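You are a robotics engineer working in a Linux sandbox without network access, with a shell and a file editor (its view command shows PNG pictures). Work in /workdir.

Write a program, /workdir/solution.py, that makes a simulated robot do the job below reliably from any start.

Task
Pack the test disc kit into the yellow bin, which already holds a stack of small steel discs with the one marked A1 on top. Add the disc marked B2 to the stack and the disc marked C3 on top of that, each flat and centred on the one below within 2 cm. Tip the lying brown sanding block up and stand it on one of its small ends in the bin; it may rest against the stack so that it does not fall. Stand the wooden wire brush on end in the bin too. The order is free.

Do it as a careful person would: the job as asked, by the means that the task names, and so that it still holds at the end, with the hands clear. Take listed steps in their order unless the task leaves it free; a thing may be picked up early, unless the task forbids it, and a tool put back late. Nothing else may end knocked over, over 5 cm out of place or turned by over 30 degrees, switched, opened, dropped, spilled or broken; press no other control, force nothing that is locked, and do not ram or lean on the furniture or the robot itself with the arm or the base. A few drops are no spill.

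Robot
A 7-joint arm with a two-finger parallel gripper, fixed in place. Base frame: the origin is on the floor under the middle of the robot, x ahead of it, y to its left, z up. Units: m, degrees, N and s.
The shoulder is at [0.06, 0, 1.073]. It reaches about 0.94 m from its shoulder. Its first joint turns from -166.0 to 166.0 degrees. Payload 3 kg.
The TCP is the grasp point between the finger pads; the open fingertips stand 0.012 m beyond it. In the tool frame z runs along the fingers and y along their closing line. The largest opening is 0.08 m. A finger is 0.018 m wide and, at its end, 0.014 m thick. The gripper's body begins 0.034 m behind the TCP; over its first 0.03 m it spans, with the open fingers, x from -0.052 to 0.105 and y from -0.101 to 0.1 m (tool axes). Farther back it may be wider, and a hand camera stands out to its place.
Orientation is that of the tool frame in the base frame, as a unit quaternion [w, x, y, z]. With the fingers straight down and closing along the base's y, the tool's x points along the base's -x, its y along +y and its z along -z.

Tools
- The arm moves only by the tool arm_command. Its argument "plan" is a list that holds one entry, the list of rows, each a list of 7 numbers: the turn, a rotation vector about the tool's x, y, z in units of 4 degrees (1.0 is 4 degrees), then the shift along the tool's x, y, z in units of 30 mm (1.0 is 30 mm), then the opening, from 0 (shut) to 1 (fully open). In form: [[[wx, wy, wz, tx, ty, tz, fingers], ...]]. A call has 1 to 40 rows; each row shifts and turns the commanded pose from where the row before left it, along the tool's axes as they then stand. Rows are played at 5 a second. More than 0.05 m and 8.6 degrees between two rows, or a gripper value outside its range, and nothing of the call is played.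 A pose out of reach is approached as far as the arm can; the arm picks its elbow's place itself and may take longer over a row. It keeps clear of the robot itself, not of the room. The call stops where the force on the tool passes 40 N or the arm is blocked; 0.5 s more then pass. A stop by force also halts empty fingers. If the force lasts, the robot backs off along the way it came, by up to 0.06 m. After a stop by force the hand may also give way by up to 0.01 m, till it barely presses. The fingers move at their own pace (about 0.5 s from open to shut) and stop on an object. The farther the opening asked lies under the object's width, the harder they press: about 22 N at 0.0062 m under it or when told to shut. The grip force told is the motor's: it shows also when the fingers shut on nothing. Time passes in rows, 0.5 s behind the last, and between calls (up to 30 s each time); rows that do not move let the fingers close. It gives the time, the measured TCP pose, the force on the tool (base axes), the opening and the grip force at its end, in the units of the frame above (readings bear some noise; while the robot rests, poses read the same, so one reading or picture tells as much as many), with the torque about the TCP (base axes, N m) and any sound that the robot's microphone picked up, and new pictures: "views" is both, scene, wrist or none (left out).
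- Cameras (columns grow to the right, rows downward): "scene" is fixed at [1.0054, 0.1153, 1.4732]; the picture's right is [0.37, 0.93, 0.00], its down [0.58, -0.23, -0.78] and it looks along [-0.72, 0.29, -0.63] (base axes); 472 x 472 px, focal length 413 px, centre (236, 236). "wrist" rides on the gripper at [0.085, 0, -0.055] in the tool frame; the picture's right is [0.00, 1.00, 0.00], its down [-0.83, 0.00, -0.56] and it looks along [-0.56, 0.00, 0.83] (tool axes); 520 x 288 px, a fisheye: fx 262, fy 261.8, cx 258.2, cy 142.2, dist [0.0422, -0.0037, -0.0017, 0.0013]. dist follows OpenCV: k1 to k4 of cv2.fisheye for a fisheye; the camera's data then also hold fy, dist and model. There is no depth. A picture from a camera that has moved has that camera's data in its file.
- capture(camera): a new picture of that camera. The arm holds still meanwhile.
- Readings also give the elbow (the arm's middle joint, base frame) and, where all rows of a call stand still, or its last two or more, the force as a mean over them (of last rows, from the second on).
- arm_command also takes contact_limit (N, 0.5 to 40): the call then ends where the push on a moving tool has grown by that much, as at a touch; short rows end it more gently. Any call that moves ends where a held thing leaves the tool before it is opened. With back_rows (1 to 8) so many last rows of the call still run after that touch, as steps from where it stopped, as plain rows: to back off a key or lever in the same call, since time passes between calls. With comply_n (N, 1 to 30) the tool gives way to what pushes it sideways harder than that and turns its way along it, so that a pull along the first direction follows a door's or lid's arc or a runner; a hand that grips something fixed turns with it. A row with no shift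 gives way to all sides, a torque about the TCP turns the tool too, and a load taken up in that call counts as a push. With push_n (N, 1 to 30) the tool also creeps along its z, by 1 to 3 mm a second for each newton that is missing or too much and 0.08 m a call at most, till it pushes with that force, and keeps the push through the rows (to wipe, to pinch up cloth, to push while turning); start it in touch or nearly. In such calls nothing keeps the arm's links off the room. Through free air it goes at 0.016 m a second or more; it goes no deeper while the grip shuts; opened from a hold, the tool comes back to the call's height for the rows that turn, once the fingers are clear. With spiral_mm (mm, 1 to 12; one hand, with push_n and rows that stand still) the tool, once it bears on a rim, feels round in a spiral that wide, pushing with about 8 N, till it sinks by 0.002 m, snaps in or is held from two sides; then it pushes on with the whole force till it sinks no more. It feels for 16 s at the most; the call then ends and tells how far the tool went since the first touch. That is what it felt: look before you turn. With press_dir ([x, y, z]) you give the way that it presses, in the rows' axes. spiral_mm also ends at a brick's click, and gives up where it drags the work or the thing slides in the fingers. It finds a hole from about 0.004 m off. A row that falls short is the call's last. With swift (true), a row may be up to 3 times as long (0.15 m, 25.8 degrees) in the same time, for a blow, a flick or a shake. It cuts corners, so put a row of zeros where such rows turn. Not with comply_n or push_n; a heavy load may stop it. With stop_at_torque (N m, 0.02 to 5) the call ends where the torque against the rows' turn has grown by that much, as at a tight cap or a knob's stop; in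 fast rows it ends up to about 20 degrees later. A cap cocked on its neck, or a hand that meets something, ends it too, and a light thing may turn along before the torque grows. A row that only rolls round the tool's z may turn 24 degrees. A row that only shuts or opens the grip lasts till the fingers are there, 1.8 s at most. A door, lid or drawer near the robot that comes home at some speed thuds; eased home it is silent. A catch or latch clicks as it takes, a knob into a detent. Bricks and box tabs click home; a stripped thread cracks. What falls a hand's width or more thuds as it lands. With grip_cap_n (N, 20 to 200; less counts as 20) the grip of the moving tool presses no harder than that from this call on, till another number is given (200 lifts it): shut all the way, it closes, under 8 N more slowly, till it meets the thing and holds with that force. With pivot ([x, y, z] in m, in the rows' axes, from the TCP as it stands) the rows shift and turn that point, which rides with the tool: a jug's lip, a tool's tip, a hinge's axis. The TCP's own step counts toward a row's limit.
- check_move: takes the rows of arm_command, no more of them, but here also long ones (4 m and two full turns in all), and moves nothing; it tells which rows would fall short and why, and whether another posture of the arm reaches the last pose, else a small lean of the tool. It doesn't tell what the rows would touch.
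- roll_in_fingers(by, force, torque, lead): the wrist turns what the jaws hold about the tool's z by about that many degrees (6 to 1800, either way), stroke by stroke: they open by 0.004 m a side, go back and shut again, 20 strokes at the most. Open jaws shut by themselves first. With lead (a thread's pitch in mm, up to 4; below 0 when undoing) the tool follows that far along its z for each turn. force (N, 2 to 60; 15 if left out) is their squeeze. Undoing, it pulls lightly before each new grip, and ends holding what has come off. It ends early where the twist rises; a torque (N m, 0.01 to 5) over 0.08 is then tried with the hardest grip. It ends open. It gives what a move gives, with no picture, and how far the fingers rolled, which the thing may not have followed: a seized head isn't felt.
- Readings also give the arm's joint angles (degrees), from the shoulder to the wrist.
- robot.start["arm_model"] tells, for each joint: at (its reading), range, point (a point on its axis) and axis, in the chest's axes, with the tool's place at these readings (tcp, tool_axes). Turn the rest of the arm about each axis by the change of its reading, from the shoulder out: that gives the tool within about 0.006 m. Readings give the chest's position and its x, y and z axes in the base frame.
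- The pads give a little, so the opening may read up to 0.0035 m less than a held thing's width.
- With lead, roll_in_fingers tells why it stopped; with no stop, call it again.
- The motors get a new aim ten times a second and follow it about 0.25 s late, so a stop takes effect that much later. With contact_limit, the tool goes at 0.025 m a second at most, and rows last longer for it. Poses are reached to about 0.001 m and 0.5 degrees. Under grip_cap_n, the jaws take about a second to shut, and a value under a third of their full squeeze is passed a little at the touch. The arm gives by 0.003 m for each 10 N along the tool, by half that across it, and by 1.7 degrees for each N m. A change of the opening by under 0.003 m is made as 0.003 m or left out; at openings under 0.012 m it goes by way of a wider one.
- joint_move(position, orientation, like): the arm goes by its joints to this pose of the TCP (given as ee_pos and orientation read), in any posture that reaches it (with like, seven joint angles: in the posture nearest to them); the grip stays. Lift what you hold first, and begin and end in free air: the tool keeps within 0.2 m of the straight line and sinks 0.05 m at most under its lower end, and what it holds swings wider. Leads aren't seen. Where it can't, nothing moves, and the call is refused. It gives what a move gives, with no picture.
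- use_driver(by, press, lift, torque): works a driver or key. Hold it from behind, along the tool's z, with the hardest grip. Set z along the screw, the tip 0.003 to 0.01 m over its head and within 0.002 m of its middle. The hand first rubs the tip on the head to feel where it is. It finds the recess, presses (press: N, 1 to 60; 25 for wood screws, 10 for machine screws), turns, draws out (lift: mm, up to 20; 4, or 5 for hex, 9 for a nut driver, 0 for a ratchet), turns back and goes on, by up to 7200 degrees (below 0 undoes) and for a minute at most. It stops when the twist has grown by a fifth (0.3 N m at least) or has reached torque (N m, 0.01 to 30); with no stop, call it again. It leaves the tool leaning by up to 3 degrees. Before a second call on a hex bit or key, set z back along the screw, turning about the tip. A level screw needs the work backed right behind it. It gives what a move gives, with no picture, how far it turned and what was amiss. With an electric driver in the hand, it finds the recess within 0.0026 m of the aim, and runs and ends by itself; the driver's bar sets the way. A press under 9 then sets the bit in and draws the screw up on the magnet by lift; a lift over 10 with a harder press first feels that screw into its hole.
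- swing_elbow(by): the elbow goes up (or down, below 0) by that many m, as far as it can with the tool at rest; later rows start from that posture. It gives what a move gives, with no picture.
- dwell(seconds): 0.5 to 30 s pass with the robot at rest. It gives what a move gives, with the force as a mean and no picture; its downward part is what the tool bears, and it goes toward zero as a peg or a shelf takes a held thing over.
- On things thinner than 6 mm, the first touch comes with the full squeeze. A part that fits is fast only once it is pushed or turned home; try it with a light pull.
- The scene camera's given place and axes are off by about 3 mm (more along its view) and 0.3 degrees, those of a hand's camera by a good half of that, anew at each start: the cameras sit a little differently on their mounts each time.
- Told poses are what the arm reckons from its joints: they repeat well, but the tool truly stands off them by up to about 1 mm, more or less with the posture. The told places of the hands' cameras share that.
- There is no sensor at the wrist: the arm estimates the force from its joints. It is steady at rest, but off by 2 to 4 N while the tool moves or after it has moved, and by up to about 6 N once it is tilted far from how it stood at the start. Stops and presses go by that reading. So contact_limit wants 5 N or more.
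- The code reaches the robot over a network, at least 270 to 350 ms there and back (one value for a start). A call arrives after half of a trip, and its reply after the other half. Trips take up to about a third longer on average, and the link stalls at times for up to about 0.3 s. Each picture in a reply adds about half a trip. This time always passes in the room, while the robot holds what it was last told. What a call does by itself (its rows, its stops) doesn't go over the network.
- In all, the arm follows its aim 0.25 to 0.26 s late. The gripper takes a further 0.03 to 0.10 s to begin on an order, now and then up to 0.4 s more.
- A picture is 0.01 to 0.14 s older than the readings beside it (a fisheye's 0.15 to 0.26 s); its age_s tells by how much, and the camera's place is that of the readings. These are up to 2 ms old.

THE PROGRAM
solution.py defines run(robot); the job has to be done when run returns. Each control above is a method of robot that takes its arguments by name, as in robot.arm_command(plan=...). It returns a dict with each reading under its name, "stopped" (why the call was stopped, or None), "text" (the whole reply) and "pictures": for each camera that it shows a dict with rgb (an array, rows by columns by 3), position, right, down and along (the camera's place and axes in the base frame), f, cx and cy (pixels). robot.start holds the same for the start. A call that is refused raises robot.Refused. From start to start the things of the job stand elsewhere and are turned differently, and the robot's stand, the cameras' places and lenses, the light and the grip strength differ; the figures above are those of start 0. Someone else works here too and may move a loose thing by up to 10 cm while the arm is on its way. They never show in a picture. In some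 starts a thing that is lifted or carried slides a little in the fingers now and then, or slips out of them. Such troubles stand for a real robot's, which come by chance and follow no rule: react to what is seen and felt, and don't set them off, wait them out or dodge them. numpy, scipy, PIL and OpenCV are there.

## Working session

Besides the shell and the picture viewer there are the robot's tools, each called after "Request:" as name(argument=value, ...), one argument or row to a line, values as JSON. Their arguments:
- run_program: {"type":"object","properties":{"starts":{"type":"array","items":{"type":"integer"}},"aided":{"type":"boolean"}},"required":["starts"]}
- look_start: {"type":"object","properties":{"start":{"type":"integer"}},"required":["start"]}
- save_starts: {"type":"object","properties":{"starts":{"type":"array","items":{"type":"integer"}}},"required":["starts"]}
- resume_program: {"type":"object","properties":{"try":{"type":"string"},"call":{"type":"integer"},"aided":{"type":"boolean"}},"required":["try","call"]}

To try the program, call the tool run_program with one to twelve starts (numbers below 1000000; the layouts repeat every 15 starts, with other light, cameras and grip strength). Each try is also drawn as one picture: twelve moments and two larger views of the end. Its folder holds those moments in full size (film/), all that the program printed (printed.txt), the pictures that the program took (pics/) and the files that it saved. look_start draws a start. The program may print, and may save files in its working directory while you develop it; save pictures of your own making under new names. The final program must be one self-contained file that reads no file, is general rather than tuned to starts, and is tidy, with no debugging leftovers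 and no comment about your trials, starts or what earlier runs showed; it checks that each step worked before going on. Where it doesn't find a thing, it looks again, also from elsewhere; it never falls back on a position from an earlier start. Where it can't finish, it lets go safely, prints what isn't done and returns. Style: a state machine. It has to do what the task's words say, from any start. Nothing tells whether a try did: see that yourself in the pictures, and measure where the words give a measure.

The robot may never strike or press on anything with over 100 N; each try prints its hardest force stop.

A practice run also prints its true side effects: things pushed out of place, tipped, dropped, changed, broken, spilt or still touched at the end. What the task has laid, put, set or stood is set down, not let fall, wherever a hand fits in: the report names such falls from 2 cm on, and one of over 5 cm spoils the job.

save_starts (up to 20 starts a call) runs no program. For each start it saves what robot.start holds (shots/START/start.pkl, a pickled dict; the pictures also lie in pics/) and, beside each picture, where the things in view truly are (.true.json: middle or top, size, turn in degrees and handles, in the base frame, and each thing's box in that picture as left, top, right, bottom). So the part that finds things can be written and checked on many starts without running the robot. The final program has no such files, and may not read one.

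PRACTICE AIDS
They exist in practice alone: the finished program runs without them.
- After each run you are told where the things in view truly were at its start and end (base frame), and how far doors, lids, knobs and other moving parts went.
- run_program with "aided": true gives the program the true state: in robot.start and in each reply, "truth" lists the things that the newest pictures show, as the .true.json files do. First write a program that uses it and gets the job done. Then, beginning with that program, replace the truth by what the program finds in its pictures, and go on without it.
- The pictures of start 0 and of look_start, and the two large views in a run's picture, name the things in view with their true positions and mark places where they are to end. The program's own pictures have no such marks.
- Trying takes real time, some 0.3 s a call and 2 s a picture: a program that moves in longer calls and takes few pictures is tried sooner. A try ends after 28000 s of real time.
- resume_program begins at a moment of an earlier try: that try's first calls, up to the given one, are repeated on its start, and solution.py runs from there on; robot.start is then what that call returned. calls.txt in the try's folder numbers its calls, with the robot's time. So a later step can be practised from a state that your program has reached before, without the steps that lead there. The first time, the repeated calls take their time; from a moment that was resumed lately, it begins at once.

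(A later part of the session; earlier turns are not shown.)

```bash
cd /workdir; ls; wc -l src/*.py; cat build.sh
```

```text
__pycache__
build.sh
dev
pics
runs
shots
solution.py
src
start0
summ.py
  102 src/10_geometry.py
   43 src/15_shapes.py
  250 src/20_vision.py
   44 src/22_marks.py
  148 src/30_arm.py
  297 src/40_plan.py
   63 src/45_eyes.py
  463 src/50_job.py
 1410 total
#!/bin/sh
cd /workdir
cat src/*.py > solution.py
[ "$1" = dev ] && cat dev/harness.py $2 >> solution.py
python3 -m py_compile solution.py && wc -l solution.py
```

```bash
cd /workdir; cat src/10_geometry.py src/15_shapes.py src/20_vision.py
```

```text
"""Packs the test disc kit into the yellow bin.

Discs B2 and C3 go on the stack.  The sanding block is tipped up on the table, taken again from
above and stood in the bin.  The wire brush is taken by the end of its handle, so that it swings
head down, and is stood in a back corner, where the stack and two walls keep it from falling.

Poses are pairs (position, rotation matrix) in the base frame; lengths in m, angles in degrees.
"""
from collections import Counter, namedtuple
from enum import Enum, auto
from itertools import product

import cv2
import numpy as np
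from scipy import ndimage
from scipy.spatial import ConvexHull
from scipy.spatial.transform import Rotation

# ---------------------------------------------------------------------------- geometry

X, Y, Z = np.eye(3)
DOWN = np.diag([-1.0, 1.0, -1.0])


def unit(v):
    return v / (np.linalg.norm(v, axis=-1, keepdims=True) + 1e-12)


def turn(axis, degrees):
    return Rotation.from_rotvec(unit(np.asarray(axis, float)) * np.radians(degrees)).as_matrix()


def rotation_vector(matrix):
    return np.degrees(Rotation.from_matrix(matrix).as_rotvec())


def heading(v):
    return np.degrees(np.arctan2(v[1], v[0]))


def level(v):
    return np.asarray(v, float) * [1, 1, 0]


def angle_between(a, b):
    return np.degrees(np.arccos(np.clip(unit(a) @ unit(b), -1, 1)))


def ramp(value, zero, one):
    return np.clip((value - zero) / (one - zero), 0, 1)


class Pose(namedtuple("Pose", "p R")):
    def __matmul__(self, other):
        return Pose(self.p + self.R @ other.p, self.R @ other.R)

    def inverse(self):
        return Pose(-self.R.T @ self.p, self.R.T)

    def apply(self, points):
        return np.asarray(points, float) @ self.R.T + self.p

    def shifted(self, by):
        return Pose(self.p + by, self.R)

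    def at_height(self, z):
        return Pose(level(self.p) + z * Z, self.R)

    def turned(self, rotation, about=None):
        about = self.p if about is None else about
        return Pose(about + rotation @ (self.p - about), rotation @ self.R)

    def towards(self, other, share):
        rest = rotation_vector(other.R @ self.R.T)
        return Pose(self.p + share * (other.p - self.p), turn(rest, share * np.linalg.norm(rest)) @ self.R)

    def gap(self, other):
        return np.linalg.norm(other.p - self.p), np.linalg.norm(rotation_vector(other.R @ self.R.T))


def steps_between(a, b, length, angle):
    """The poses from just after a up to b, at most so far apart."""
    distance, degrees = a.gap(b)
    count = int(max(1, np.ceil(distance / length), np.ceil(degrees / angle)))
    return [a.towards(b, (k + 1) / count) for k in range(count)]


def box_corners(xs, ys, zs):
    return np.array(list(product(xs, ys, zs)), float)


def box_surface(xs, ys, zs, spacing=0.009):
    axes = [np.linspace(a, b, int(np.ceil(abs(b - a) / spacing)) + 1) for a, b in (xs, ys, zs)]
    points = box_corners(*axes)
    return points[np.any([np.isin(points[:, k], axes[k][[0, -1]]) for k in range(3)], axis=0)]


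def ring(radius, z, count):
    a = np.arange(count) * 2 * np.pi / count
    return np.column_stack([radius * np.cos(a), radius * np.sin(a), np.full(count, z)])



# ---------------------------------------------------------------------------- shapes

TABLE = 0.80
DISC_RADIUS, DISC_FACE_RADIUS, DISC_HEIGHT = 0.034, 0.0334, 0.02
BLOCK_SIZE = np.array([0.11, 0.062, 0.03])
BIN_FLOOR, BIN_RIM, BIN_SIDE, BIN_BACK = 0.004, 0.125, 0.0705, 0.1145

# A shape stands out in one layer of a picture and is made of convex parts, given by their corners.
Shape = namedtuple("Shape", "name layer parts")


def bar(*sections):
    """A part along x with bevelled edges, from its cross sections (x, half width, bottom, top)."""
    return np.array([(x, side * (half - inset), z) for x, half, low, high in sections for side in (-1, 1)
                     for inset, z in ((0.003, low), (0, low + 0.003), (0, high - 0.003), (0.003, high))])


DISC = Shape("disc", "bright", [np.vstack([ring(DISC_RADIUS, z, 40) for z in (-0.01, 0.01)])])
BLOCK = Shape("sanding block", "wood", [bar((-0.055, 0.031, -0.015, 0.015), (0.055, 0.031, -0.015, 0.015))])

# The brush has x toward its head and z out of its back.
BRUSH = Shape("wire brush", "wood", [bar(*[(x, half, 0.005, 0.02) for x, half in outline]) for outline in (
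    [(-0.1345, 0.004), (-0.132, 0.0075), (-0.128, 0.0102), (-0.12, 0.0112), (-0.085, 0.0106), (-0.014, 0.0088)],
    [(-0.014, 0.0088), (0.005, 0.013), (0.016, 0.0145), (0.07, 0.0145), (0.12, 0.013), (0.127, 0.01), (0.132, 0.004)])])
BRISTLES = box_corners((0.016, 0.125), (-0.011, 0.011), (-0.02, 0.005))

# The bin has its origin on the table and y toward the high back wall, where the stack is.
BIN = Shape("bin", "yellow", [
    box_corners((-0.0735, 0.0735), (-0.115, 0.1175), (0, 0.065)),
    box_corners((-0.0735, 0.0735), (BIN_BACK, 0.1175), (0, BIN_RIM)),
    box_corners((-0.074, -BIN_SIDE), (-0.115, 0.1175), (0, BIN_RIM)),
    box_corners((BIN_SIDE, 0.074), (-0.115, 0.1175), (0, BIN_RIM))])


def parts_at(shape, pose):
    return [pose.apply(part) for part in shape.parts]


def finger_parts(width):
    return [np.vstack([box_corners((-0.0105, 0.0105), (s * width / 2, s * (width / 2 + thick)), [z])
                       for z, thick in ((0.012, 0.014), (-0.025, 0.027), (-0.036, 0.027))]) for s in (-1, 1)]


# ---------------------------------------------------------------------------- seeing


class View:
    """One picture: its camera and the layers that are searched.  What is hidden reads as nan."""

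    def __init__(self, picture, hidden=(), mount_error=np.zeros(3)):
        self.axes = Rotation.from_matrix([picture[k] for k in ("right", "down", "along")]).as_matrix()
        self.eye = picture["position"] + mount_error @ self.axes
        self.focal = np.array([picture["f"], picture.get("fy", picture["f"])])
        self.centre = np.array([picture["cx"], picture["cy"]]) - 0.5
        self.dist = picture["dist"] if picture.get("model") == "fisheye" else None

        rgb = cv2.GaussianBlur(np.asarray(picture["rgb"], np.float32), (0, 0), 0.7)
        peak = rgb.max(2)
        grey = rgb[(np.ptp(rgb, axis=2) < 0.3 * peak) & (peak > 70) & (peak < 250)]
        rgb /= np.median(grey, axis=0) if len(grey) else 150
        red, green, blue = rgb.transpose(2, 0, 1)
        warmth = (red - blue) / (red + blue + 0.12)
        hue = (red - green) / np.maximum(red - blue, 0.01)
        bright, tint = np.log(blue + 0.15), np.ptp(rgb, axis=2) / (rgb.max(2) + 0.1)
        steep = np.hypot(*np.gradient(cv2.GaussianBlur(bright, (0, 0), 1.0)))
        busy = ndimage.binary_closing((steep > 0.018) | (blue < 0.45) | (tint > 0.22), np.ones((7, 7)), border_value=1)
        patches, _ = ndimage.label(~busy)
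        self.layers = {
            "bright": bright,
            "tint": tint,
            "rough": ramp(cv2.GaussianBlur(steep, (0, 0), 2.0), 0.015, 0.04) * ramp(tint, 0.35, 0.2),
            "bare": (~busy & (np.bincount(patches.ravel())[patches] > 700)).astype(np.float32),
            "blue": ramp(warmth, -0.12, -0.24),
            "yellow": ramp(warmth, 0.1, 0.45) * ramp(hue, 0.42, 0.32) * ramp(hue, 0.0, 0.1),
            "wood": ramp(warmth, 0.04, 0.22) * ramp(hue, 0.29, 0.39) * ramp(hue, 0.8, 0.65) * ramp(red, 0.15, 0.35)}
        self.hide(hidden)

    def covered_by(self, parts):
        mask = np.zeros(self.layers["tint"].shape, np.uint8)
        for part in parts:
            cv2.fillConvexPoly(mask, cv2.convexHull(self.pixels(part).round().astype(np.int32)), 1)
        return mask > 0

    def hide(self, parts):
        mask = ndimage.maximum_filter(self.covered_by(parts), 7)
        for layer in self.layers.values():
            layer[mask] = np.nan

    def pixels(self, points):
        seen = (points - self.eye) @ self.axes.T
        aside = np.hypot(seen[..., 0], seen[..., 1]) + 1e-9
        angle = np.minimum(np.arctan2(aside, seen[..., 2]), 1.5)
        radius = np.tan(angle) if self.dist is None else angle * np.polyval([*self.dist[::-1], 1], angle ** 2)
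        return seen[..., :2] * (radius / aside)[..., None] * self.focal + self.centre

    def at_pixels(self, layer, pixels):
        return ndimage.map_coordinates(self.layers[layer], [pixels[..., 1], pixels[..., 0]], order=1, cval=np.nan)

    def at(self, layer, points):
        return self.at_pixels(layer, self.pixels(points))


def mean_of_seen(values, unseen=0.0):
    count = np.isfinite(values).sum(0)
    return np.where(count > 0, np.nansum(values, axis=0) / np.maximum(count, 1), unseen)


def level_grid(centre, half, spacing):
    steps = np.arange(-round(half / spacing), round(half / spacing) + 1) * spacing
    return centre + steps[:, None, None] * X + steps[None, :, None] * Y


def silhouette(shape, eye):
    """Points on the shape's outline as seen from eye, and outward directions there (shape's frame)."""
    if shape is DISC:
        outward = ring(1, 0, 60)
        return DISC_FACE_RADIUS * outward + DISC_HEIGHT / 2 * Z, outward
    ahead = unit(np.vstack(shape.parts).mean(0) - eye)
    side = unit(np.cross(ahead, np.eye(3)[np.abs(ahead).argmin()]))
    across = np.column_stack([side, np.cross(ahead, side)])

    def flat(points):
        return (points - eye) @ across / np.maximum((points - eye) @ ahead, 0.01)[:, None]

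    parts = shape.parts + [BRISTLES] * (shape is BRUSH and bool(eye[2] < 0))
    hulls = [ConvexHull(flat(part)) for part in parts]
    found = []
    for part, hull in zip(parts, hulls):
        corners = part[hull.vertices]
        sides = np.roll(corners, -1, axis=0) - corners
        lengths = np.linalg.norm(flat(corners + sides) - flat(corners), axis=1)
        ends = np.cumsum(lengths)
        along = np.arange(0.003, ends[-1], 0.008)
        k = np.searchsorted(ends, along)
        points = corners[k] + sides[k] * (1 - (ends[k] - along) / lengths[k])[:, None]
        outward = unit(np.cross(sides[k], points - eye))
        probe = flat(points + 0.0005 * outward)
        covered = np.any([(probe @ h.equations[:, :2].T + h.equations[:, 2]).max(1) < 0 for h in hulls], axis=0)
        if part is BRISTLES:
            found.append((points[covered], -outward[covered]))
        else:
            found.append((points[~covered], outward[~covered]))
    return tuple(np.vstack(column) for column in zip(*found))


def edge_offsets(shape, pose, view, reach):
    """For the outline's points in view: where they are, their normals in the picture, how many
    pixels farther out the picture's edge lies, and how clear that edge is (0 to 1)."""
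    eye = pose.inverse().apply(view.eye)
    points, outward = silhouette(shape, eye)
    pixels = view.pixels(pose.apply(points))
    along = np.cross(Z, outward) if shape is DISC else np.cross(points - eye, outward)
    normals = unit(view.pixels(pose.apply(points + 0.001 * unit(along))) - pixels)[:, ::-1] * [1, -1]
    normals *= np.sign(np.sum(normals * (view.pixels(pose.apply(points + 0.001 * outward)) - pixels), 1))[:, None]
    steps = np.arange(-reach - 2, reach + 2.1, 0.25)
    profile = view.at_pixels(shape.layer, pixels[:, None] + steps[:, None] * normals[:, None])
    seen = np.isfinite(profile[:, np.abs(steps) < 3]).all(1)
    fall = np.nan_to_num(-ndimage.gaussian_filter1d(profile, 2.5, axis=1, order=1) * 4)
    if shape is DISC:
        flank_shows = np.sum(outward * unit(eye - points), axis=1) > 0.05
        fall = np.where(flank_shows[:, None], fall, np.abs(fall)) * 4
    best = (fall * np.exp(-0.5 * (steps / reach) ** 2)).argmax(1)
    clarity = ramp(fall[np.arange(len(best)), best], 0.04, 0.16)
    return pose.apply(points)[seen], normals[seen], steps[best][seen], clarity[seen]


def agreement(shape, pose, view):
    """The share of the outline in view that lies on an edge; nan where little of it is in view."""
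    points, _, offsets, clarity = edge_offsets(shape, pose, view, 3)
    if len(points) < 20:
        return np.nan
    slack = 1.5 + 0.002 * view.focal[0] / np.linalg.norm(points - view.eye, axis=1)
    return np.mean(clarity * (np.abs(offsets) < slack))


def fits(shape, pose, views):
    return float(mean_of_seen(np.array([agreement(shape, pose, view) for view in views])))


def fit(shape, pose, views, play, axes=np.eye(3), reaches=(8, 5, 3, 3, 2, 2)):
    """Moves the shape till its outline lies on the edges in the views.  play tells how far it may
    be off along (m) and about (degrees) each of the axes."""
    play = np.array(play, float) * np.repeat([1, np.pi / 180], 3)
    total = np.zeros(6)
    for reach in reaches:
        slopes, offsets, weights = [], [], []
        for view in views:
            points, normals, offset, clarity = edge_offsets(shape, pose, view, reach)
            moves = [*axes.T] + [np.cross(axis, points - pose.p) for axis in axes.T]
            shifts = [(view.pixels(points + 1e-4 * move) - view.pixels(points)) / 1e-4 for move in moves]
            slopes.append(np.column_stack([np.sum(shift * normals, axis=1) for shift in shifts]) * play)
            offsets.append(offset)
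            weights.append(clarity)
        slopes, offsets, weights = map(np.concatenate, (slopes, offsets, weights))
        step = np.zeros(6)
        for spread in np.geomspace(reach, 1, 5):
            weighted = slopes.T * 0.1 * weights / (1 + ((offsets - slopes @ step) / spread) ** 2)
            step = np.linalg.solve(weighted @ slopes + np.eye(6), weighted @ offsets - total)
        total += step
        shift, spin = (step * play).reshape(2, 3) @ axes.T
        pose = pose.turned(Rotation.from_rotvec(spin).as_matrix()).shifted(shift)
    return pose


ON_A_LEVEL = (0.03, 0.03, 0, 0, 0, 20)


def peaks(score, count, apart):
    tops = np.argwhere(score == ndimage.maximum_filter(score, apart))
    return [tuple(k) for k in tops[np.argsort(-score[tuple(tops.T)])[:count]]]


def find_yellow(view, centre, half):
    """The middle of the largest yellow patch, if it is large enough to be the bin."""
    spacing = 0.005
    grid = level_grid(level(centre) + (TABLE + BIN_RIM / 2) * Z, half, spacing)
    patches, _ = ndimage.label(view.at("yellow", grid) > 0.5)
    sizes = np.bincount(patches[patches > 0], minlength=1)
    return grid[patches == sizes.argmax()].mean(0) if sizes.max() * spacing ** 2 > 0.008 else None


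def find_discs(views, centre, half, top, count):
    """The likeliest places of a disc with its top face at that height: [(score, pose)]."""
    spacing = 0.0025
    grid, scores = level_grid(level(centre) + top * Z, half, spacing), []
    inner = np.linalg.norm(level_grid(np.zeros(3), 0.024, spacing), axis=2) < 0.024
    inner = (inner / inner.sum()).astype(np.float32)
    for view in views:
        bright = view.at("bright", grid)
        slope = np.nan_to_num(np.stack(np.gradient(bright), axis=2))
        steep = np.linalg.norm(slope, axis=2)
        slope *= (ramp(steep, 0.01, 0.06) / (steep + 1e-9))[..., None]
        score = np.zeros(bright.shape, np.float32)
        for dx, dy, _ in ring(1, 0, 32):
            edge = np.abs(slope @ [dx, dy]) - np.abs(slope @ [-dy, dx])
            score += np.roll(edge, np.round(-DISC_RADIUS / spacing * np.array([dx, dy])).astype(int), (0, 1)) / 32
        unlike = 0.5 * ramp(steep, 0.03, 0.1) + ramp(np.nan_to_num(view.at("tint", grid)), 0.25, 0.6)
        scores.append(np.where(np.isnan(bright), np.nan, score - cv2.filter2D(unlike, -1, inner)))
    score = mean_of_seen(np.array(scores), -1)
    return [(score[k], Pose(grid[k] - DISC_HEIGHT / 2 * Z, np.eye(3))) for k in peaks(score, count, 21)]


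def find_shape(shape, rest, views, centre, half):
    """The likeliest poses of a shape whose height and tilt are those of rest: [(score, pose)]."""
    if shape is DISC:
        return find_discs(views, centre, half, rest.p[2] + DISC_HEIGHT / 2, 4)
    spacing = 0.003
    parts = [part @ rest.R.T for part in shape.parts]
    radius = max(np.linalg.norm(level(part), axis=1).max() for part in parts) + 0.025
    middle = round(radius / spacing)
    grid = level_grid(level(centre) + (rest.p[2] + np.vstack(parts)[:, 2].max() - 0.004) * Z, half + radius, spacing)
    layer = mean_of_seen(np.array([view.at(shape.layer, grid) for view in views]), 0.2).astype(np.float32)
    best = (-np.inf, None)
    for yaw in range(0, 360, 5):
        inside = np.zeros((2 * middle + 1,) * 2, np.uint8)
        for part in parts:
            corners = ((part @ turn(Z, yaw).T)[:, 1::-1] / spacing + middle) * 8
            cv2.fillConvexPoly(inside, cv2.convexHull(corners.round().astype(np.int32)), 1, shift=3)
        gap = cv2.distanceTransform(1 - inside, cv2.DIST_L2, 3)
        around = (gap > 0) & (gap < 6)
        kernel = (inside / inside.sum() - around / around.sum()).astype(np.float32)
        score = cv2.matchTemplate(layer, kernel, cv2.TM_CCORR)
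        i, j = np.unravel_index(score.argmax(), score.shape)
        if score[i, j] > best[0]:
            best = score[i, j], Pose(level(grid[i + middle, j + middle]) + rest.p[2] * Z, turn(Z, yaw) @ rest.R)
    return [best]


def wood_match(brush, view):
    """How many more pixels of wood than of other things the brush's wood would cover at this pose."""
    mask = view.covered_by(parts_at(BRUSH, brush))
    if brush.inverse().apply(view.eye)[2] < 0:
        mask &= ~view.covered_by([brush.apply(BRISTLES)])
    return np.nansum(2 * view.layers["wood"][mask] - 1)


def bristly(shape, pose, views):
    """How well bristles show where a brush at this pose has them (0 to 0.3)."""
    if shape is not BRUSH:
        return 0
    points = pose.apply(np.linspace([0.025, 0, -0.011], [0.115, 0, -0.011], 20))
    return 0.3 * mean_of_seen(np.concatenate([view.at("rough", points) for view in views]))


def locate(shape, rests, views, centre, half=0.13):
    """The poses near centre at which the shape's outline fits the views, the best first."""
    poses = [pose for rest in rests for score, pose in find_shape(shape, rest, views, centre, half) if score > 0.15]
    if shape is BIN or shape is BRUSH:
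        poses += [pose.turned(turn(Z, 180), pose.apply(0.0125 * Z)) for pose in poses]
    poses = [fit(shape, pose, views, ON_A_LEVEL) for pose in poses]
    scores = [(fits(shape, pose, views), pose) for pose in poses]
    return [pose for score, pose in sorted(scores, key=lambda a: -a[0] - bristly(shape, a[1], views)) if score > 0.72]
```

```bash
cd /workdir; cat src/22_marks.py src/30_arm.py src/45_eyes.py
```

```text
# The marks as printed near a disc's rim, one character for each 0.7 mm.
MARK_NAMES = ("B2", "C3")
MARK_PRINT = """
    .++++++++.....+####+..  .....+##+.......+##+..
    .###+++###...+##++##+.  ...+#######...+######.
    .##.....##+..+#...+##.  ..##+....+#+..##+.+##+
    .##.....##........+#+.  ..##......++..+....##.
    .##+...+#+.......+##+.  .+#+..............+##.
    .########+......+##+..  .+#+............+###+.
    .##+++++##+....+##+...  .+#+............+###+.
    .##.....+##...+##+....  .+##...............##+
    .##.....+##..+##+.....  ..##+.....++..++...###
    .##+...++##..###+++++.  ..+##+...+##.+##+.+##+
    .#########...########.  ...+#######+..#######.
    .++++++++....++++++++.  ....++##++.....+###+..
"""


def detail(image):
    return image - cv2.GaussianBlur(image, (0, 0), 5)


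def read_mark(disc, views):
    """The mark on top of the disc, or None where it cannot be told."""
    ink = np.array([[[".+#".index(c) for c in word] for word in line.split()]
                    for line in MARK_PRINT.strip().splitlines()], np.float32).swapaxes(0, 1)
    patch = level_grid(DISC_HEIGHT / 2 * Z - 0.0225 * Y, 0.0112, 0.0007).swapaxes(0, 1)[::-1][5:-5]
    likeness = []
    for view in views:
        pose = fit(DISC, disc, [view], (0.003, 0.003, 0.001, 0, 0, 0), reaches=(3, 2, 2))
        blur = 1.1 * np.linalg.norm(view.eye - pose.p) / view.focal[0] / 0.0007
        crops = [view.at("bright", pose.p + patch @ turn(Z, yaw).T) for yaw in range(0, 360, 4)]
        crops = [detail(crop) for crop in crops if np.isfinite(crop).all() and crop.std() > 0.01]
        if crops:
            prints = [-detail(cv2.GaussianBlur(np.pad(mark, 6), (0, 0), blur))[4:-4, 4:-4] for mark in ink]
            likeness.append([max(cv2.matchTemplate(crop, printed, cv2.TM_CCOEFF_NORMED).max() for crop in crops)
                             for printed in prints])
    legible = [scores for scores in likeness if max(scores) > 0.75]
    if not legible:
        return None
    scores = np.mean(legible, axis=0)
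    return MARK_NAMES[scores.argmax()] if np.ptp(scores) > 0.07 else None

# ---------------------------------------------------------------------------- the arm

FULL_OPENING = 0.08
CAMERA_AT = np.array([0.085, 0.0, -0.055])
STRAIN_LIMIT = 1.0


class Kinematics:
    """The arm's model, for many postures at once (angles in radians)."""

    def __init__(self, start):
        model, axes = start["arm_model"], np.array(start["chest axes"])
        chest = np.array(start["chest position"])
        self.zero = np.radians(model["at"])
        self.low, self.high = np.radians(model["range"]).T
        self.points = np.array(model["point"]) @ axes + chest
        self.axes = unit(np.array(model["axis"]) @ axes)
        self.tool = Pose(np.array(model["tcp"]) @ axes + chest, (np.array(model["tool_axes"]) @ axes).T)
        self.shoulder = self.points[1]

    def forward(self, q):
        """Tool positions and rotations, and each joint's axis and a point on it."""
        rotation, shift = np.tile(np.eye(3), (len(q), 1, 1)), np.zeros((len(q), 3))
        axes, points = np.empty((2, len(q), 7, 3))
        for k, (axis, point) in enumerate(zip(self.axes, self.points)):
            axes[:, k], points[:, k] = rotation @ axis, rotation @ point + shift
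            angle, cross = (q[:, k] - self.zero[k])[:, None, None], np.cross(np.eye(3), axis)
            rotation = rotation @ (np.eye(3) + np.sin(angle) * cross + (1 - np.cos(angle)) * (cross @ cross))
            shift = points[:, k] - rotation @ point
        return rotation @ self.tool.p + shift, rotation @ self.tool.R, axes, points

    def links(self, q):
        """Centres and radii of balls that cover the arm from its elbow to its last joint."""
        _, _, axes, points = self.forward(q)
        balls = [(points[:, 5] - back * axes[:, 4] + aside * axes[:, 5], radius) for back, aside, radius in (
            (0, -0.01, 0.058), (0, 0.035, 0.058), (0, 0.08, 0.058), (0.07, 0.08, 0.04), (0.12, 0.08, 0.04),
            (0.17, 0.08, 0.04), (0.2, 0, 0.065), (0.3, 0, 0.065))]
        balls += [(points[:, 3], 0.09), (points[:, 6] - 0.13 * axes[:, 6], 0.06)]
        centres, radii = zip(*balls)
        return np.stack(centres, axis=1), np.array(radii)

    def excursion(self, q):
        return (2 * q - self.low - self.high) / (self.high - self.low)

    def follow(self, poses, q, rounds=30):
        """Postures for the poses, each sought from its q, and their strain (below 1 is usable)."""
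        p, R, q = np.array([a.p for a in poses]), np.array([a.R for a in poses]), np.array(q)
        for k in range(rounds):
            now, frame, axes, points = self.forward(q)
            miss = np.hstack([p - now, 0.3 * Rotation.from_matrix(R @ frame.swapaxes(1, 2)).as_rotvec()])
            Jt = np.concatenate([np.cross(axes, now[:, None] - points), 0.3 * axes], axis=2)
            J = Jt.swapaxes(1, 2)
            ease = -0.25 * self.excursion(q) ** 5
            ease[:, 2] -= 0.15 * q[:, 2]
            ease = ease[..., None] * (k < rounds - 6)
            step = (ease + Jt @ np.linalg.solve(J @ Jt + 2e-4 * np.eye(6), miss[..., None] - J @ ease))[..., 0]
            q = np.clip(q + step / np.maximum(1, np.abs(step).max(1, keepdims=True) / 0.4), self.low, self.high)
            q[:, 3] = np.maximum(q[:, 3], np.radians(30))
        worst = np.max([(np.abs(self.excursion(q)).max(1) / 0.96) ** 8,
                        (0.025 / np.linalg.svd(J, compute_uv=False)[:, -1]) ** 2,
                        (np.degrees(q[:, 2]) / 70) ** 2], axis=0)
        return q, worst + 500 * np.linalg.norm(miss, axis=1)

    def solve(self, poses):
        """The easiest elbow-up posture for each pose, and its strain."""
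        wrists = list(product((-70, 0, 70), (-160, -45, 70)))
        seeds = np.radians([[heading(a.p - self.shoulder), 20, 0, 100, q5, 70, q7]
                            for a in poses for q5, q7 in wrists])
        q, strain = self.follow([a for a in poses for _ in wrists], seeds)
        best = strain.reshape(len(poses), -1).argmin(1) + len(wrists) * np.arange(len(poses))
        return q[best], strain[best]


class Arm:
    """Moves the tool through poses and keeps the last readings."""

    def __init__(self, robot):
        self.robot, self.reading = robot, robot.start
        self.model = Kinematics(robot.start)
        self.opening = FULL_OPENING

    @property
    def pose(self):
        w, x, y, z = self.reading["orientation"]
        return Pose(np.array(self.reading["ee_pos"]), Rotation.from_quat([x, y, z, w]).as_matrix())

    @property
    def joints(self):
        return np.radians(self.reading["joint angles"])

    @property
    def width(self):
        return self.reading["gripper_width"]

    def rows(self, route, length, angle):
        rows, last = [], self.pose
        for goal in route:
            for pose in steps_between(last, goal, length, angle):
                step = last.inverse() @ pose
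                rows.append([*rotation_vector(step.R) / 4, *step.p / 0.03, self.opening / FULL_OPENING])
                last = pose
        return np.array(rows).tolist()

    def strain_along(self, *route):
        """The worst strain to expect on straight lines through the poses."""
        q, last, worst = [self.joints], self.pose, 0
        for goal in route:
            for pose in steps_between(last, goal, 0.05, 14):
                q, strain = self.model.follow([pose], q, rounds=8)
                worst = max(worst, strain[0])
            last = goal
        return worst

    def can_follow(self, *route):
        try:
            return "would fall short" not in self.robot.check_move(plan=[self.rows(route, 0.15, 30)])
        except self.robot.Refused:
            return False

    def move(self, *route, speed=0.15, **options):
        """Goes through the poses on straight lines; tells whether it got to the last."""
        rows = self.rows(route, speed / 5, 7)
        for k in range(0, len(rows), 40):
            self.reading = self.robot.arm_command(plan=[rows[k:k + 40]], **options)
            if self.reading["stopped"]:
                return False
        distance, degrees = self.pose.gap(route[-1])
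        return distance < 0.006 and degrees < 2.5

    def jump(self, pose, posture):
        """Goes to the pose by the joints; only for free air, well above everything."""
        x, y, z, w = Rotation.from_matrix(pose.R).as_quat().tolist()
        try:
            self.reading = self.robot.joint_move(position=pose.p.tolist(), orientation=[w, x, y, z],
                                                 like=np.degrees(posture).tolist())
        except self.robot.Refused:
            return False
        return not self.reading["stopped"] and self.pose.gap(pose)[0] < 0.006

    def feel(self, *route, speed=0.025, limit=8):
        """A slow move that ends at the first touch."""
        return self.move(*route, speed=speed, contact_limit=limit)

    def set_fingers(self, opening, rows=4, **options):
        self.opening = opening
        self.reading = self.robot.arm_command(plan=[[[0, 0, 0, 0, 0, 0, opening / FULL_OPENING]] * rows], **options)



# ---------------------------------------------------------------------------- taking pictures


class Eyes:
    def __init__(self, arm):
        self.arm, self.mount_error = arm, np.zeros(3)

    def scene(self, hidden=()):
        return View(self.arm.robot.capture(camera="scene")["pictures"]["scene"], hidden)

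    def wrist(self):
        fingers = [self.arm.pose.apply(part) for part in finger_parts(self.arm.width)]
        return View(self.arm.robot.capture(camera="wrist")["pictures"]["wrist"], fingers, self.mount_error)

    def look(self, target, offset, lowest, rolls=range(0, 360, 30)):
        """A wrist view of the target from about that offset, with the hand no lower than lowest."""
        arm = self.arm
        outward = level(target + offset - arm.model.shoulder)
        for reach in (0.78, 0.68, 0.55):
            eye = target + offset - unit(outward) * max(0, np.linalg.norm(outward) - reach)
            ahead, poses = unit(target - eye), []
            for roll in rolls:
                side = unit(np.cross(ahead, turn(Z, roll) @ X))
                rotation = np.column_stack([np.cross(side, ahead), side, ahead]) @ turn(Y, 28)
                poses.append(above(Pose(eye - rotation @ CAMERA_AT, rotation), (), lowest))
            postures, strain = arm.model.solve(poses)
            for k in np.argsort(strain + travel(arm.joints, postures))[:3]:
                if strain[k] < STRAIN_LIMIT and self.rise(lowest) and arm.jump(poses[k], postures[k]):
                    return self.wrist()
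        return None

    def rise(self, lowest):
        """Lifts the empty hand into free air, drawing it in a little where straight up is out of reach."""
        arm = self.arm
        goal = above(arm.pose, (), lowest)
        if goal.gap(arm.pose)[0] < 0.01:
            return True
        inward = unit(level(arm.model.shoulder - goal.p))
        goals = [goal.shifted(inward * by) for by in (0, 0.04, 0.1)]
        return arm.move(next((goal for goal in goals if arm.can_follow(goal)), goals[-1]))

    def calibrate(self, rests, centre, views):
        """Finds how far the wrist camera is off its told place, from views of one disc with the hand
        turned different ways.  Returns the disc's true pose, or None where too few views show it."""
        seen = [(view, fit(DISC, disc, [view], (0.01, 0.01, 0.03, 0, 0, 0)))
                for view in views for disc in locate(DISC, rests, [view], centre, 0.06)[:1]]
        seen = [(view, disc) for view, disc in seen if agreement(DISC, disc, view) > 0.8]
        if len(seen) < 3:
            return None
        middle = np.mean([disc.p for _, disc in seen], axis=0)
        rest = min(rests, key=lambda rest: abs(rest.p[2] - middle[2])).shifted(level(middle))
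        rows = np.vstack([np.hstack([np.eye(3)[:, :2], -view.axes.T]) for view, _ in seen])
        misses = np.concatenate([disc.p - rest.p for _, disc in seen])
        answer = np.linalg.solve(rows.T @ rows + np.diag([0, 0, 0.1, 0.1, 2]), rows.T @ misses)
        if np.abs(rows @ answer - misses).max() > 0.008:
            return None
        self.mount_error = self.mount_error + answer[2:]
        for view in views:
            view.eye = view.eye + answer[2:] @ view.axes
        return rest.shifted(np.append(answer[:2], 0))
```

```bash
cd /workdir; cat src/40_plan.py
```

```text
# ---------------------------------------------------------------------------- planning

CLUTTER_TOP = TABLE + 0.05
JAR_TOP = TABLE + 0.115
CLEAR_OF_ALL = TABLE + 0.145
FREE_AIR = CLEAR_OF_ALL + 0.05
APPROACH = 0.06

HAND = np.vstack([box_surface((-0.021, 0.021), (-0.102, 0.102), (-0.06, -0.034)),
                  box_surface((-0.027, 0.027), (-0.102, 0.102), (-0.115, -0.06)),
                  box_surface((-0.052, -0.03), (-0.016, 0.016), (-0.086, -0.046)),
                  box_surface((0.075, 0.105), (-0.013, 0.013), (-0.085, -0.048)),
                  box_surface((-0.036, 0.036), (-0.088, -0.04), (-0.16, -0.115)),
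                  *[ring(0.046, z, 32) for z in np.arange(-0.2, -0.105, 0.01)]])


def hand_points(opening):
    fingers = [box_surface((-0.0095, 0.0095), (s * opening / 2, s * (opening / 2 + thick)), zs, 0.007)
               for s in (-1, 1) for thick, zs in ((0.016, (0, 0.012)), (0.021, (-0.012, 0)), (0.027, (-0.034, -0.012)))]
    return np.vstack([HAND, *fingers])


def box_distance(beyond):
    """Signed distance from a box, given how far the points lie beyond it along each axis."""
    return np.linalg.norm(np.maximum(beyond, 0), axis=-1) + np.minimum(beyond.max(-1), 0)


class Room:
    """What the hand keeps clear of: solids that are known well, and the clutter round one thing.

    Clutter is whatever is not bare table, nor the thing or its shadow.  It is taken as low, but
    for the jars with blue lids."""

    SPACING, HALF = 0.004, 0.3

    def __init__(self, solids, views, shape, pose):
        self.solids = solids
        grid = level_grid(level(pose.p), self.HALF, self.SPACING)
        self.corner = grid[0, 0]
        low = ~np.any([view.at("bare", grid + (TABLE + 0.02) * Z) > 0.5 for view in views], axis=0)
        aside = -np.max([depth_inside(part, grid) for part in parts_at(shape, pose)], axis=0)
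        low = ndimage.binary_opening(low & (aside > 0.014))
        low = ndimage.binary_closing(ndimage.binary_propagation(low & (aside > 0.03), mask=low), iterations=3)
        jars = mean_of_seen(np.array([view.at("blue", grid + (JAR_TOP - 0.01) * Z) for view in views])) > 0.6
        jars = ndimage.binary_dilation(ndimage.binary_opening(jars), iterations=2)
        self.low, self.jars = self.distances(low), self.distances(jars)

    def distances(self, taken):
        if not taken.any():
            return np.ones(taken.shape)
        return (ndimage.distance_transform_edt(~taken) - ndimage.distance_transform_edt(taken)) * self.SPACING

    def from_map(self, distances, top, points):
        cells = np.moveaxis(points - self.corner, -1, 0)[:2] / self.SPACING
        aside = ndimage.map_coordinates(distances, cells, order=1, cval=1.0)
        return box_distance(np.stack([aside, points[..., 2] - top], axis=-1))

    def from_clutter(self, points):
        return self.from_map(self.low, CLUTTER_TOP, points)

    def from_solids(self, points):
        nearest = self.from_map(self.jars, JAR_TOP, points)
        for shape, pose in self.solids:
            local = pose.inverse().apply(points)
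            if shape is DISC:
                beyond = [np.linalg.norm(local[..., :2], axis=-1) - DISC_RADIUS, np.abs(local[..., 2]) - DISC_HEIGHT / 2]
                nearest = np.minimum(nearest, box_distance(np.stack(beyond, axis=-1)))
                continue
            for part in shape.parts:
                nearest = np.minimum(nearest, box_distance(np.maximum(part.min(0) - local, local - part.max(0))))
        return nearest

    def crowding(self, poses, points):
        """Near 0 where the points are in the open at all the poses, over 1 where they may touch."""
        points = np.vstack([pose.apply(points) for pose in poses])
        points = points[points[:, 2] < max([JAR_TOP] + [np.vstack(parts_at(*s))[:, 2].max() for s in self.solids]) + 0.03]
        if not len(points):
            return 0.0
        solid, clutter = self.from_solids(points).min(), self.from_clutter(points).min()
        if solid < 0.001 or points[:, 2].min() < TABLE + 0.002:
            return np.inf
        return (np.exp((0.003 - solid) / 0.008) + 3 * ramp(solid, 0.004, 0.001)
                + np.exp(-max(clutter, 0) / 0.008) + 100 * max(-clutter, 0))


def depth_inside(corners, points):
    """How far the points lie inside the outline that the corners have from above."""
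    sides = ConvexHull(corners[:, :2]).equations
    return -(points[..., :2] @ sides[:, :2].T + sides[:, 2]).max(-1)


def backed_off(tool, by=APPROACH):
    return tool.shifted(-by * tool.R[:, 2])


def overhead(tool):
    return above(backed_off(tool), (), FREE_AIR)


def above(tool, load, lowest=CLEAR_OF_ALL):
    """The tool at this pose or straight above it, with all of the hand and its load that high."""
    points = tool.apply(np.vstack([HAND, *finger_parts(FULL_OPENING), *load]))
    return tool.shifted(max(0, lowest - points[:, 2].min()) * Z)


# A grip is the tool's pose in the thing's frame, the thing's pose in the tool's once lifted, and
# the way that the thing swings about the tool's y (1 or -1; 0 where it is held firmly).
Grip = namedtuple("Grip", "tool held swings")
# A move takes a thing, by one of the grips on any of its like poses, to one of the goals (cost, pose).
Move = namedtuple("Move", "shape opening width grips likes goals")
Plan = namedtuple("Plan", "cost crowding thing grip posture")


def firm_grip(point, rotation):
    tool = Pose(np.array(point, float), rotation)
    return Grip(tool, tool.inverse(), 0)


def spun(pose, step):
    return [pose.turned(turn(Z, yaw)) for yaw in range(0, 360, step)]


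def stack_move(disc, below):
    grips = [firm_grip((0, 0, 0.009), turn(Y, pitch) @ DOWN) for pitch in (0, -9, 9, -18, 18, -27, 27)]
    goals = [(0, goal) for goal in spun(below.shifted(DISC_HEIGHT * Z), 15)]
    return Move(DISC, FULL_OPENING, 2 * DISC_RADIUS, grips, spun(disc, 15), goals)


ON_END, ON_SIDE = turn(Y, -90), turn(X, 90)


def lies_flat(thing):
    return abs(thing.R[2, 2]) > 0.7


def tip_move(block, spots):
    """The hand leans toward the end that comes up, and as far the other way after the quarter turn."""
    width, height = BLOCK_SIZE[[1, 2] if lies_flat(block) else [2, 1]]
    upright = np.eye(3) if lies_flat(block) else ON_SIDE.T
    grips = [firm_grip(upright @ [0.03, 0, height / 2 - 0.01], upright @ turn(Y, lean) @ turn(Z, side) @ DOWN)
             for lean, side in ((35, 0), (45, 0), (25, 180))]
    goals = [(cost, goal) for cost, spot in spots
             for goal in spun(Pose(level(spot) + (TABLE + BLOCK_SIZE[0] / 2) * Z, ON_END), 20)]
    return Move(BLOCK, min(FULL_OPENING, width + 0.025), width, grips, spun(block, 180), goals)


def free_spots(room, block, table):
    """Places near the block where it can stand: on the table, clear of things, away from the edge."""
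    spots = level_grid(level(block.p) + (TABLE + 0.01) * Z, 0.12, 0.03).reshape(-1, 3)
    space = np.minimum(room.from_clutter(spots), room.from_solids(spots))
    inside, away = depth_inside(table, spots), np.linalg.norm(level(spots - block.p), axis=1)
    cost = ramp(space, 0.12, 0.04) + ramp(inside, 0.1, 0.02) + 2 * away
    usable = np.flatnonzero((away < 0.001) | ((space > 0.05) & (inside > 0.04)))
    return [(cost[k], spots[k]) for k in usable[np.argsort(cost[usable])[:8]]]


def drag_move(model, room, move, thing, table):
    """Draws a lying thing, with the fingertips on its top, to where the hand has room for the move."""
    corners = np.vstack(move.shape.parts)
    body = box_surface(*np.column_stack([corners.min(0), corners.max(0)]) * 0.9)
    top = np.vstack(parts_at(move.shape, thing))[:, 2].max()
    middle = thing.apply([0.06, 0, 0.0125]) if move.shape is BRUSH else thing.p
    tips = Pose(middle, turn(Z, heading(thing.R[:, 0])) @ DOWN).at_height(top + 0.012)
    goals = []
    for shift, yaw in product([offset for radius in (0.04, 0.08, 0.12) for offset in ring(radius, 0, 12)], (0, -30, 30)):
        goal = thing.turned(turn(Z, yaw), tips.p).shifted(shift)
        way = np.vstack([pose.apply(body) for pose in steps_between(thing, goal, 0.02, 10)])
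        if depth_inside(table, goal.p) > 0.035 and min(room.from_clutter(way).min(), room.from_solids(way).min()) > 0:
            likes = [goal @ thing.inverse() @ like for like in move.likes]
            cost, crowding, _ = weigh_picks(model, room, move, list(product(likes, move.grips[:5])))
            if np.isfinite(cost).any() and crowding[cost.argmin()] < 1:
                goals.append(((cost + crowding).min() + 4 * np.linalg.norm(shift) + abs(yaw) / 100, goal))
    grips = [firm_grip(*thing.inverse() @ tips.turned(turn(Z, yaw))) for yaw in (-90, 90)]
    return Move(move.shape, 0.055, 0, grips, [thing], sorted(goals, key=lambda goal: goal[0])[:6])


def block_move(block, box):
    grips = [firm_grip((0.042, 0, 0), ON_END.T @ turn(X, pitch) @ turn(Z, 90) @ DOWN) for pitch in (0, -10, 10)]
    goal = box @ Pose(np.array([0, -0.03, BIN_FLOOR + BLOCK_SIZE[0] / 2]), ON_END)
    return Move(BLOCK, 0.055, BLOCK_SIZE[2], grips, spun(block, 180), [(0, pose) for pose in spun(goal, 90)])


BRUSH_GRIP = np.array([-0.11, 0, 0.012])
BRUSH_FOOT = np.array([0.132, 0, 0.0125])
BRUSH_SAG = 30  # held by its edges, the swinging brush stops about this far from the vertical
HEAD_DOWN = np.column_stack([-Z, -X, Y])
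# Ways to hold the brush: the hand's turn about the fingers, and a swing that keeps the head in view.
BRUSH_HOLDS = ((0, 12), (0, 0), (0, -10), (180, -5), (180, -17))
# Ways to stand the brush between the stack and the side wall: cost, turn, and the foot's x and y.
CORNER_STANDS = ((0, 0, 0.051, 0.085), (0.3, 12, 0.0485, 0.087))
BRUSH_LEAN = 9.5  # toward the back wall, just short of touching it


def swinging_grip(brush, roll, pitch, side, swing):
    """A light grip on the handle's end; the brush is to hang that far from the line of the fingers."""
    upright = brush.R.T @ turn(Z, heading(brush.R[:, 0]))
    squared = turn(X, 90 * round(rotation_vector(upright)[0] / 90))
    hanging = turn(Z, side) @ turn(Y, -swing) @ np.column_stack([Z, Y, -X]) @ squared.T
    short = max(0, TABLE + 0.017 - brush.apply(BRUSH_GRIP)[2])
    tool = backed_off(Pose(BRUSH_GRIP, upright @ turn(X, roll) @ turn(Z, side) @ DOWN @ turn(Y, pitch)), short)
    return Grip(tool, Pose(short * Z - hanging @ BRUSH_GRIP, hanging), -1 if side else 1)


def brush_move(brush, box, stack):
    grips = [swinging_grip(brush, roll, pitch, *hold)
             for roll in (0, -15, 15) for pitch in (0, -15, 15, 30) for hold in BRUSH_HOLDS]
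    goals = []
    for side, (cost, yaw, x, y) in product((-1, 1), CORNER_STANDS):
        crowded = max(side * box.inverse().apply(disc.p)[0] for disc in stack)
        rotation = turn(X, -BRUSH_LEAN) @ turn(Z, side * yaw) @ HEAD_DOWN
        foot = np.array([side * (x + crowded / 2), y, BIN_FLOOR])
        goals.append((cost + 100 * crowded, box @ Pose(foot - rotation @ BRUSH_FOOT, rotation)))
    return Move(BRUSH, 0.05, 0.0228 if lies_flat(brush) else 0.0145, grips, [brush], goals)


def handle_arc(brush, tool, grip, degrees):
    """The hand's way as it raises the brush's handle by that angle about the lowest edge of the head,
    which stays put on the table while the handle turns in the fingers."""
    edges = brush.apply([(0.125, 0, -0.02), (0.13, 0, 0.02), (0.125, -0.012, 0.012), (0.125, 0.012, 0.012)])
    edge, hinge = edges[edges[:, 2].argmin()], grip.swings * tool.R[:, 1]
    return [Pose(tool.turned(turn(hinge, angle), edge).p, tool.R) for angle in np.linspace(0, degrees, 7)[1:]]


def lift_route(shape, thing, grip, shoulder):
    """What is held firmly goes straight up.  The brush is raised about its head; in the air the hand
    then tilts on till it has the wanted swing."""
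    tool = thing @ grip.tool
    if not grip.swings:
        return [above(tool, parts_at(shape, grip.held))]
    arc = handle_arc(thing, tool, grip, 90 - BRUSH_SAG)
    inward = level(shoulder - arc[-1].p)
    spare = max(0, np.linalg.norm(inward) - 0.6)
    high = arc[-1].at_height(CLEAR_OF_ALL + 0.25)
    sagging = turn(np.cross(Z, thing.R[:, 0]), 90 - BRUSH_SAG * lies_flat(thing)) @ thing.R
    return [*arc, high.shifted(unit(inward) * spare / 2),
            Pose(high.p + unit(inward) * spare, sagging @ grip.held.R.T)]


def weigh(model, room, routes, opening):
    """For each route of tool poses, which begins with its lowest: its cost, how crowded it is, and
    the posture at each of its poses."""
    hand = hand_points(opening)
    crowding = np.array([room.crowding([route[0], backed_off(route[0], APPROACH / 2), backed_off(route[0]), route[1]], hand)
                         for route in routes])
    cost, postures = np.full(len(routes), np.inf), np.zeros((len(routes), len(routes[0]), 7))
    free = np.flatnonzero(np.isfinite(crowding))
    if len(free):
        q, strain = model.solve([routes[k][0] for k in free])
        centres, radii = model.links(q)
        space = (np.minimum(room.from_solids(centres), centres[..., 2] - CLUTTER_TOP) - radii).min(1)
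        crowding[free] += np.where(space > 0.003, 3 * ramp(space, 0.02, 0.003), np.inf)
        postures[free, 0] = q
        for stage in range(1, len(routes[0])):
            q, later = model.follow([routes[k][stage] for k in free], q, rounds=16)
            postures[free, stage], strain = q, np.maximum(strain, later)
        lean = np.array([angle_between(routes[k][0].R[:, 2], -Z) for k in free])
        cost[free] = np.where(strain < STRAIN_LIMIT, crowding[free] + strain + lean / 100, np.inf)
    return cost, crowding, postures


def weigh_picks(model, room, move, picks):
    routes = [[thing @ grip.tool, overhead(thing @ grip.tool), *lift_route(move.shape, thing, grip, model.shoulder)]
              for thing, grip in picks]
    return weigh(model, room, routes, move.opening)


def weigh_goals(model, room, move, held):
    tools = [goal @ held.inverse() for _, goal in move.goals]
    cost, _, postures = weigh(model, room, [[tool, above(tool, parts_at(move.shape, held))] for tool in tools], move.opening)
    return cost + [extra for extra, _ in move.goals], postures[:, 1]


def travel(start, ends):
    return 0.15 * np.abs(ends - start).max(-1)


def make_plan(model, room, move, banned=()):
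    """The easiest way to take the thing that also lets it be put down, or None."""
    picks = [(thing, grip) for thing in move.likes for grip in move.grips
             if not any((thing @ grip.tool).gap(tool)[0] < 0.01 and (thing @ grip.tool).gap(tool)[1] < 25 for tool in banned)]
    if not picks or not move.goals:
        return None
    cost, crowding, postures = weigh_picks(model, room, move, picks)
    best, goals = None, {}
    for k in np.argsort(cost)[:np.isfinite(cost).sum()]:
        if best and cost[k] > best.cost:
            break
        thing, grip = picks[k]
        key = grip.held.R.tobytes()
        if key not in goals:
            goals[key] = weigh_goals(model, room, move, grip.held)
        total = cost[k] + np.min(goals[key][0] + travel(postures[k, -1], goals[key][1]))
        if total < (best.cost if best else np.inf):
            best = Plan(total, crowding[k], thing, grip, postures[k, 1])
    return best
```

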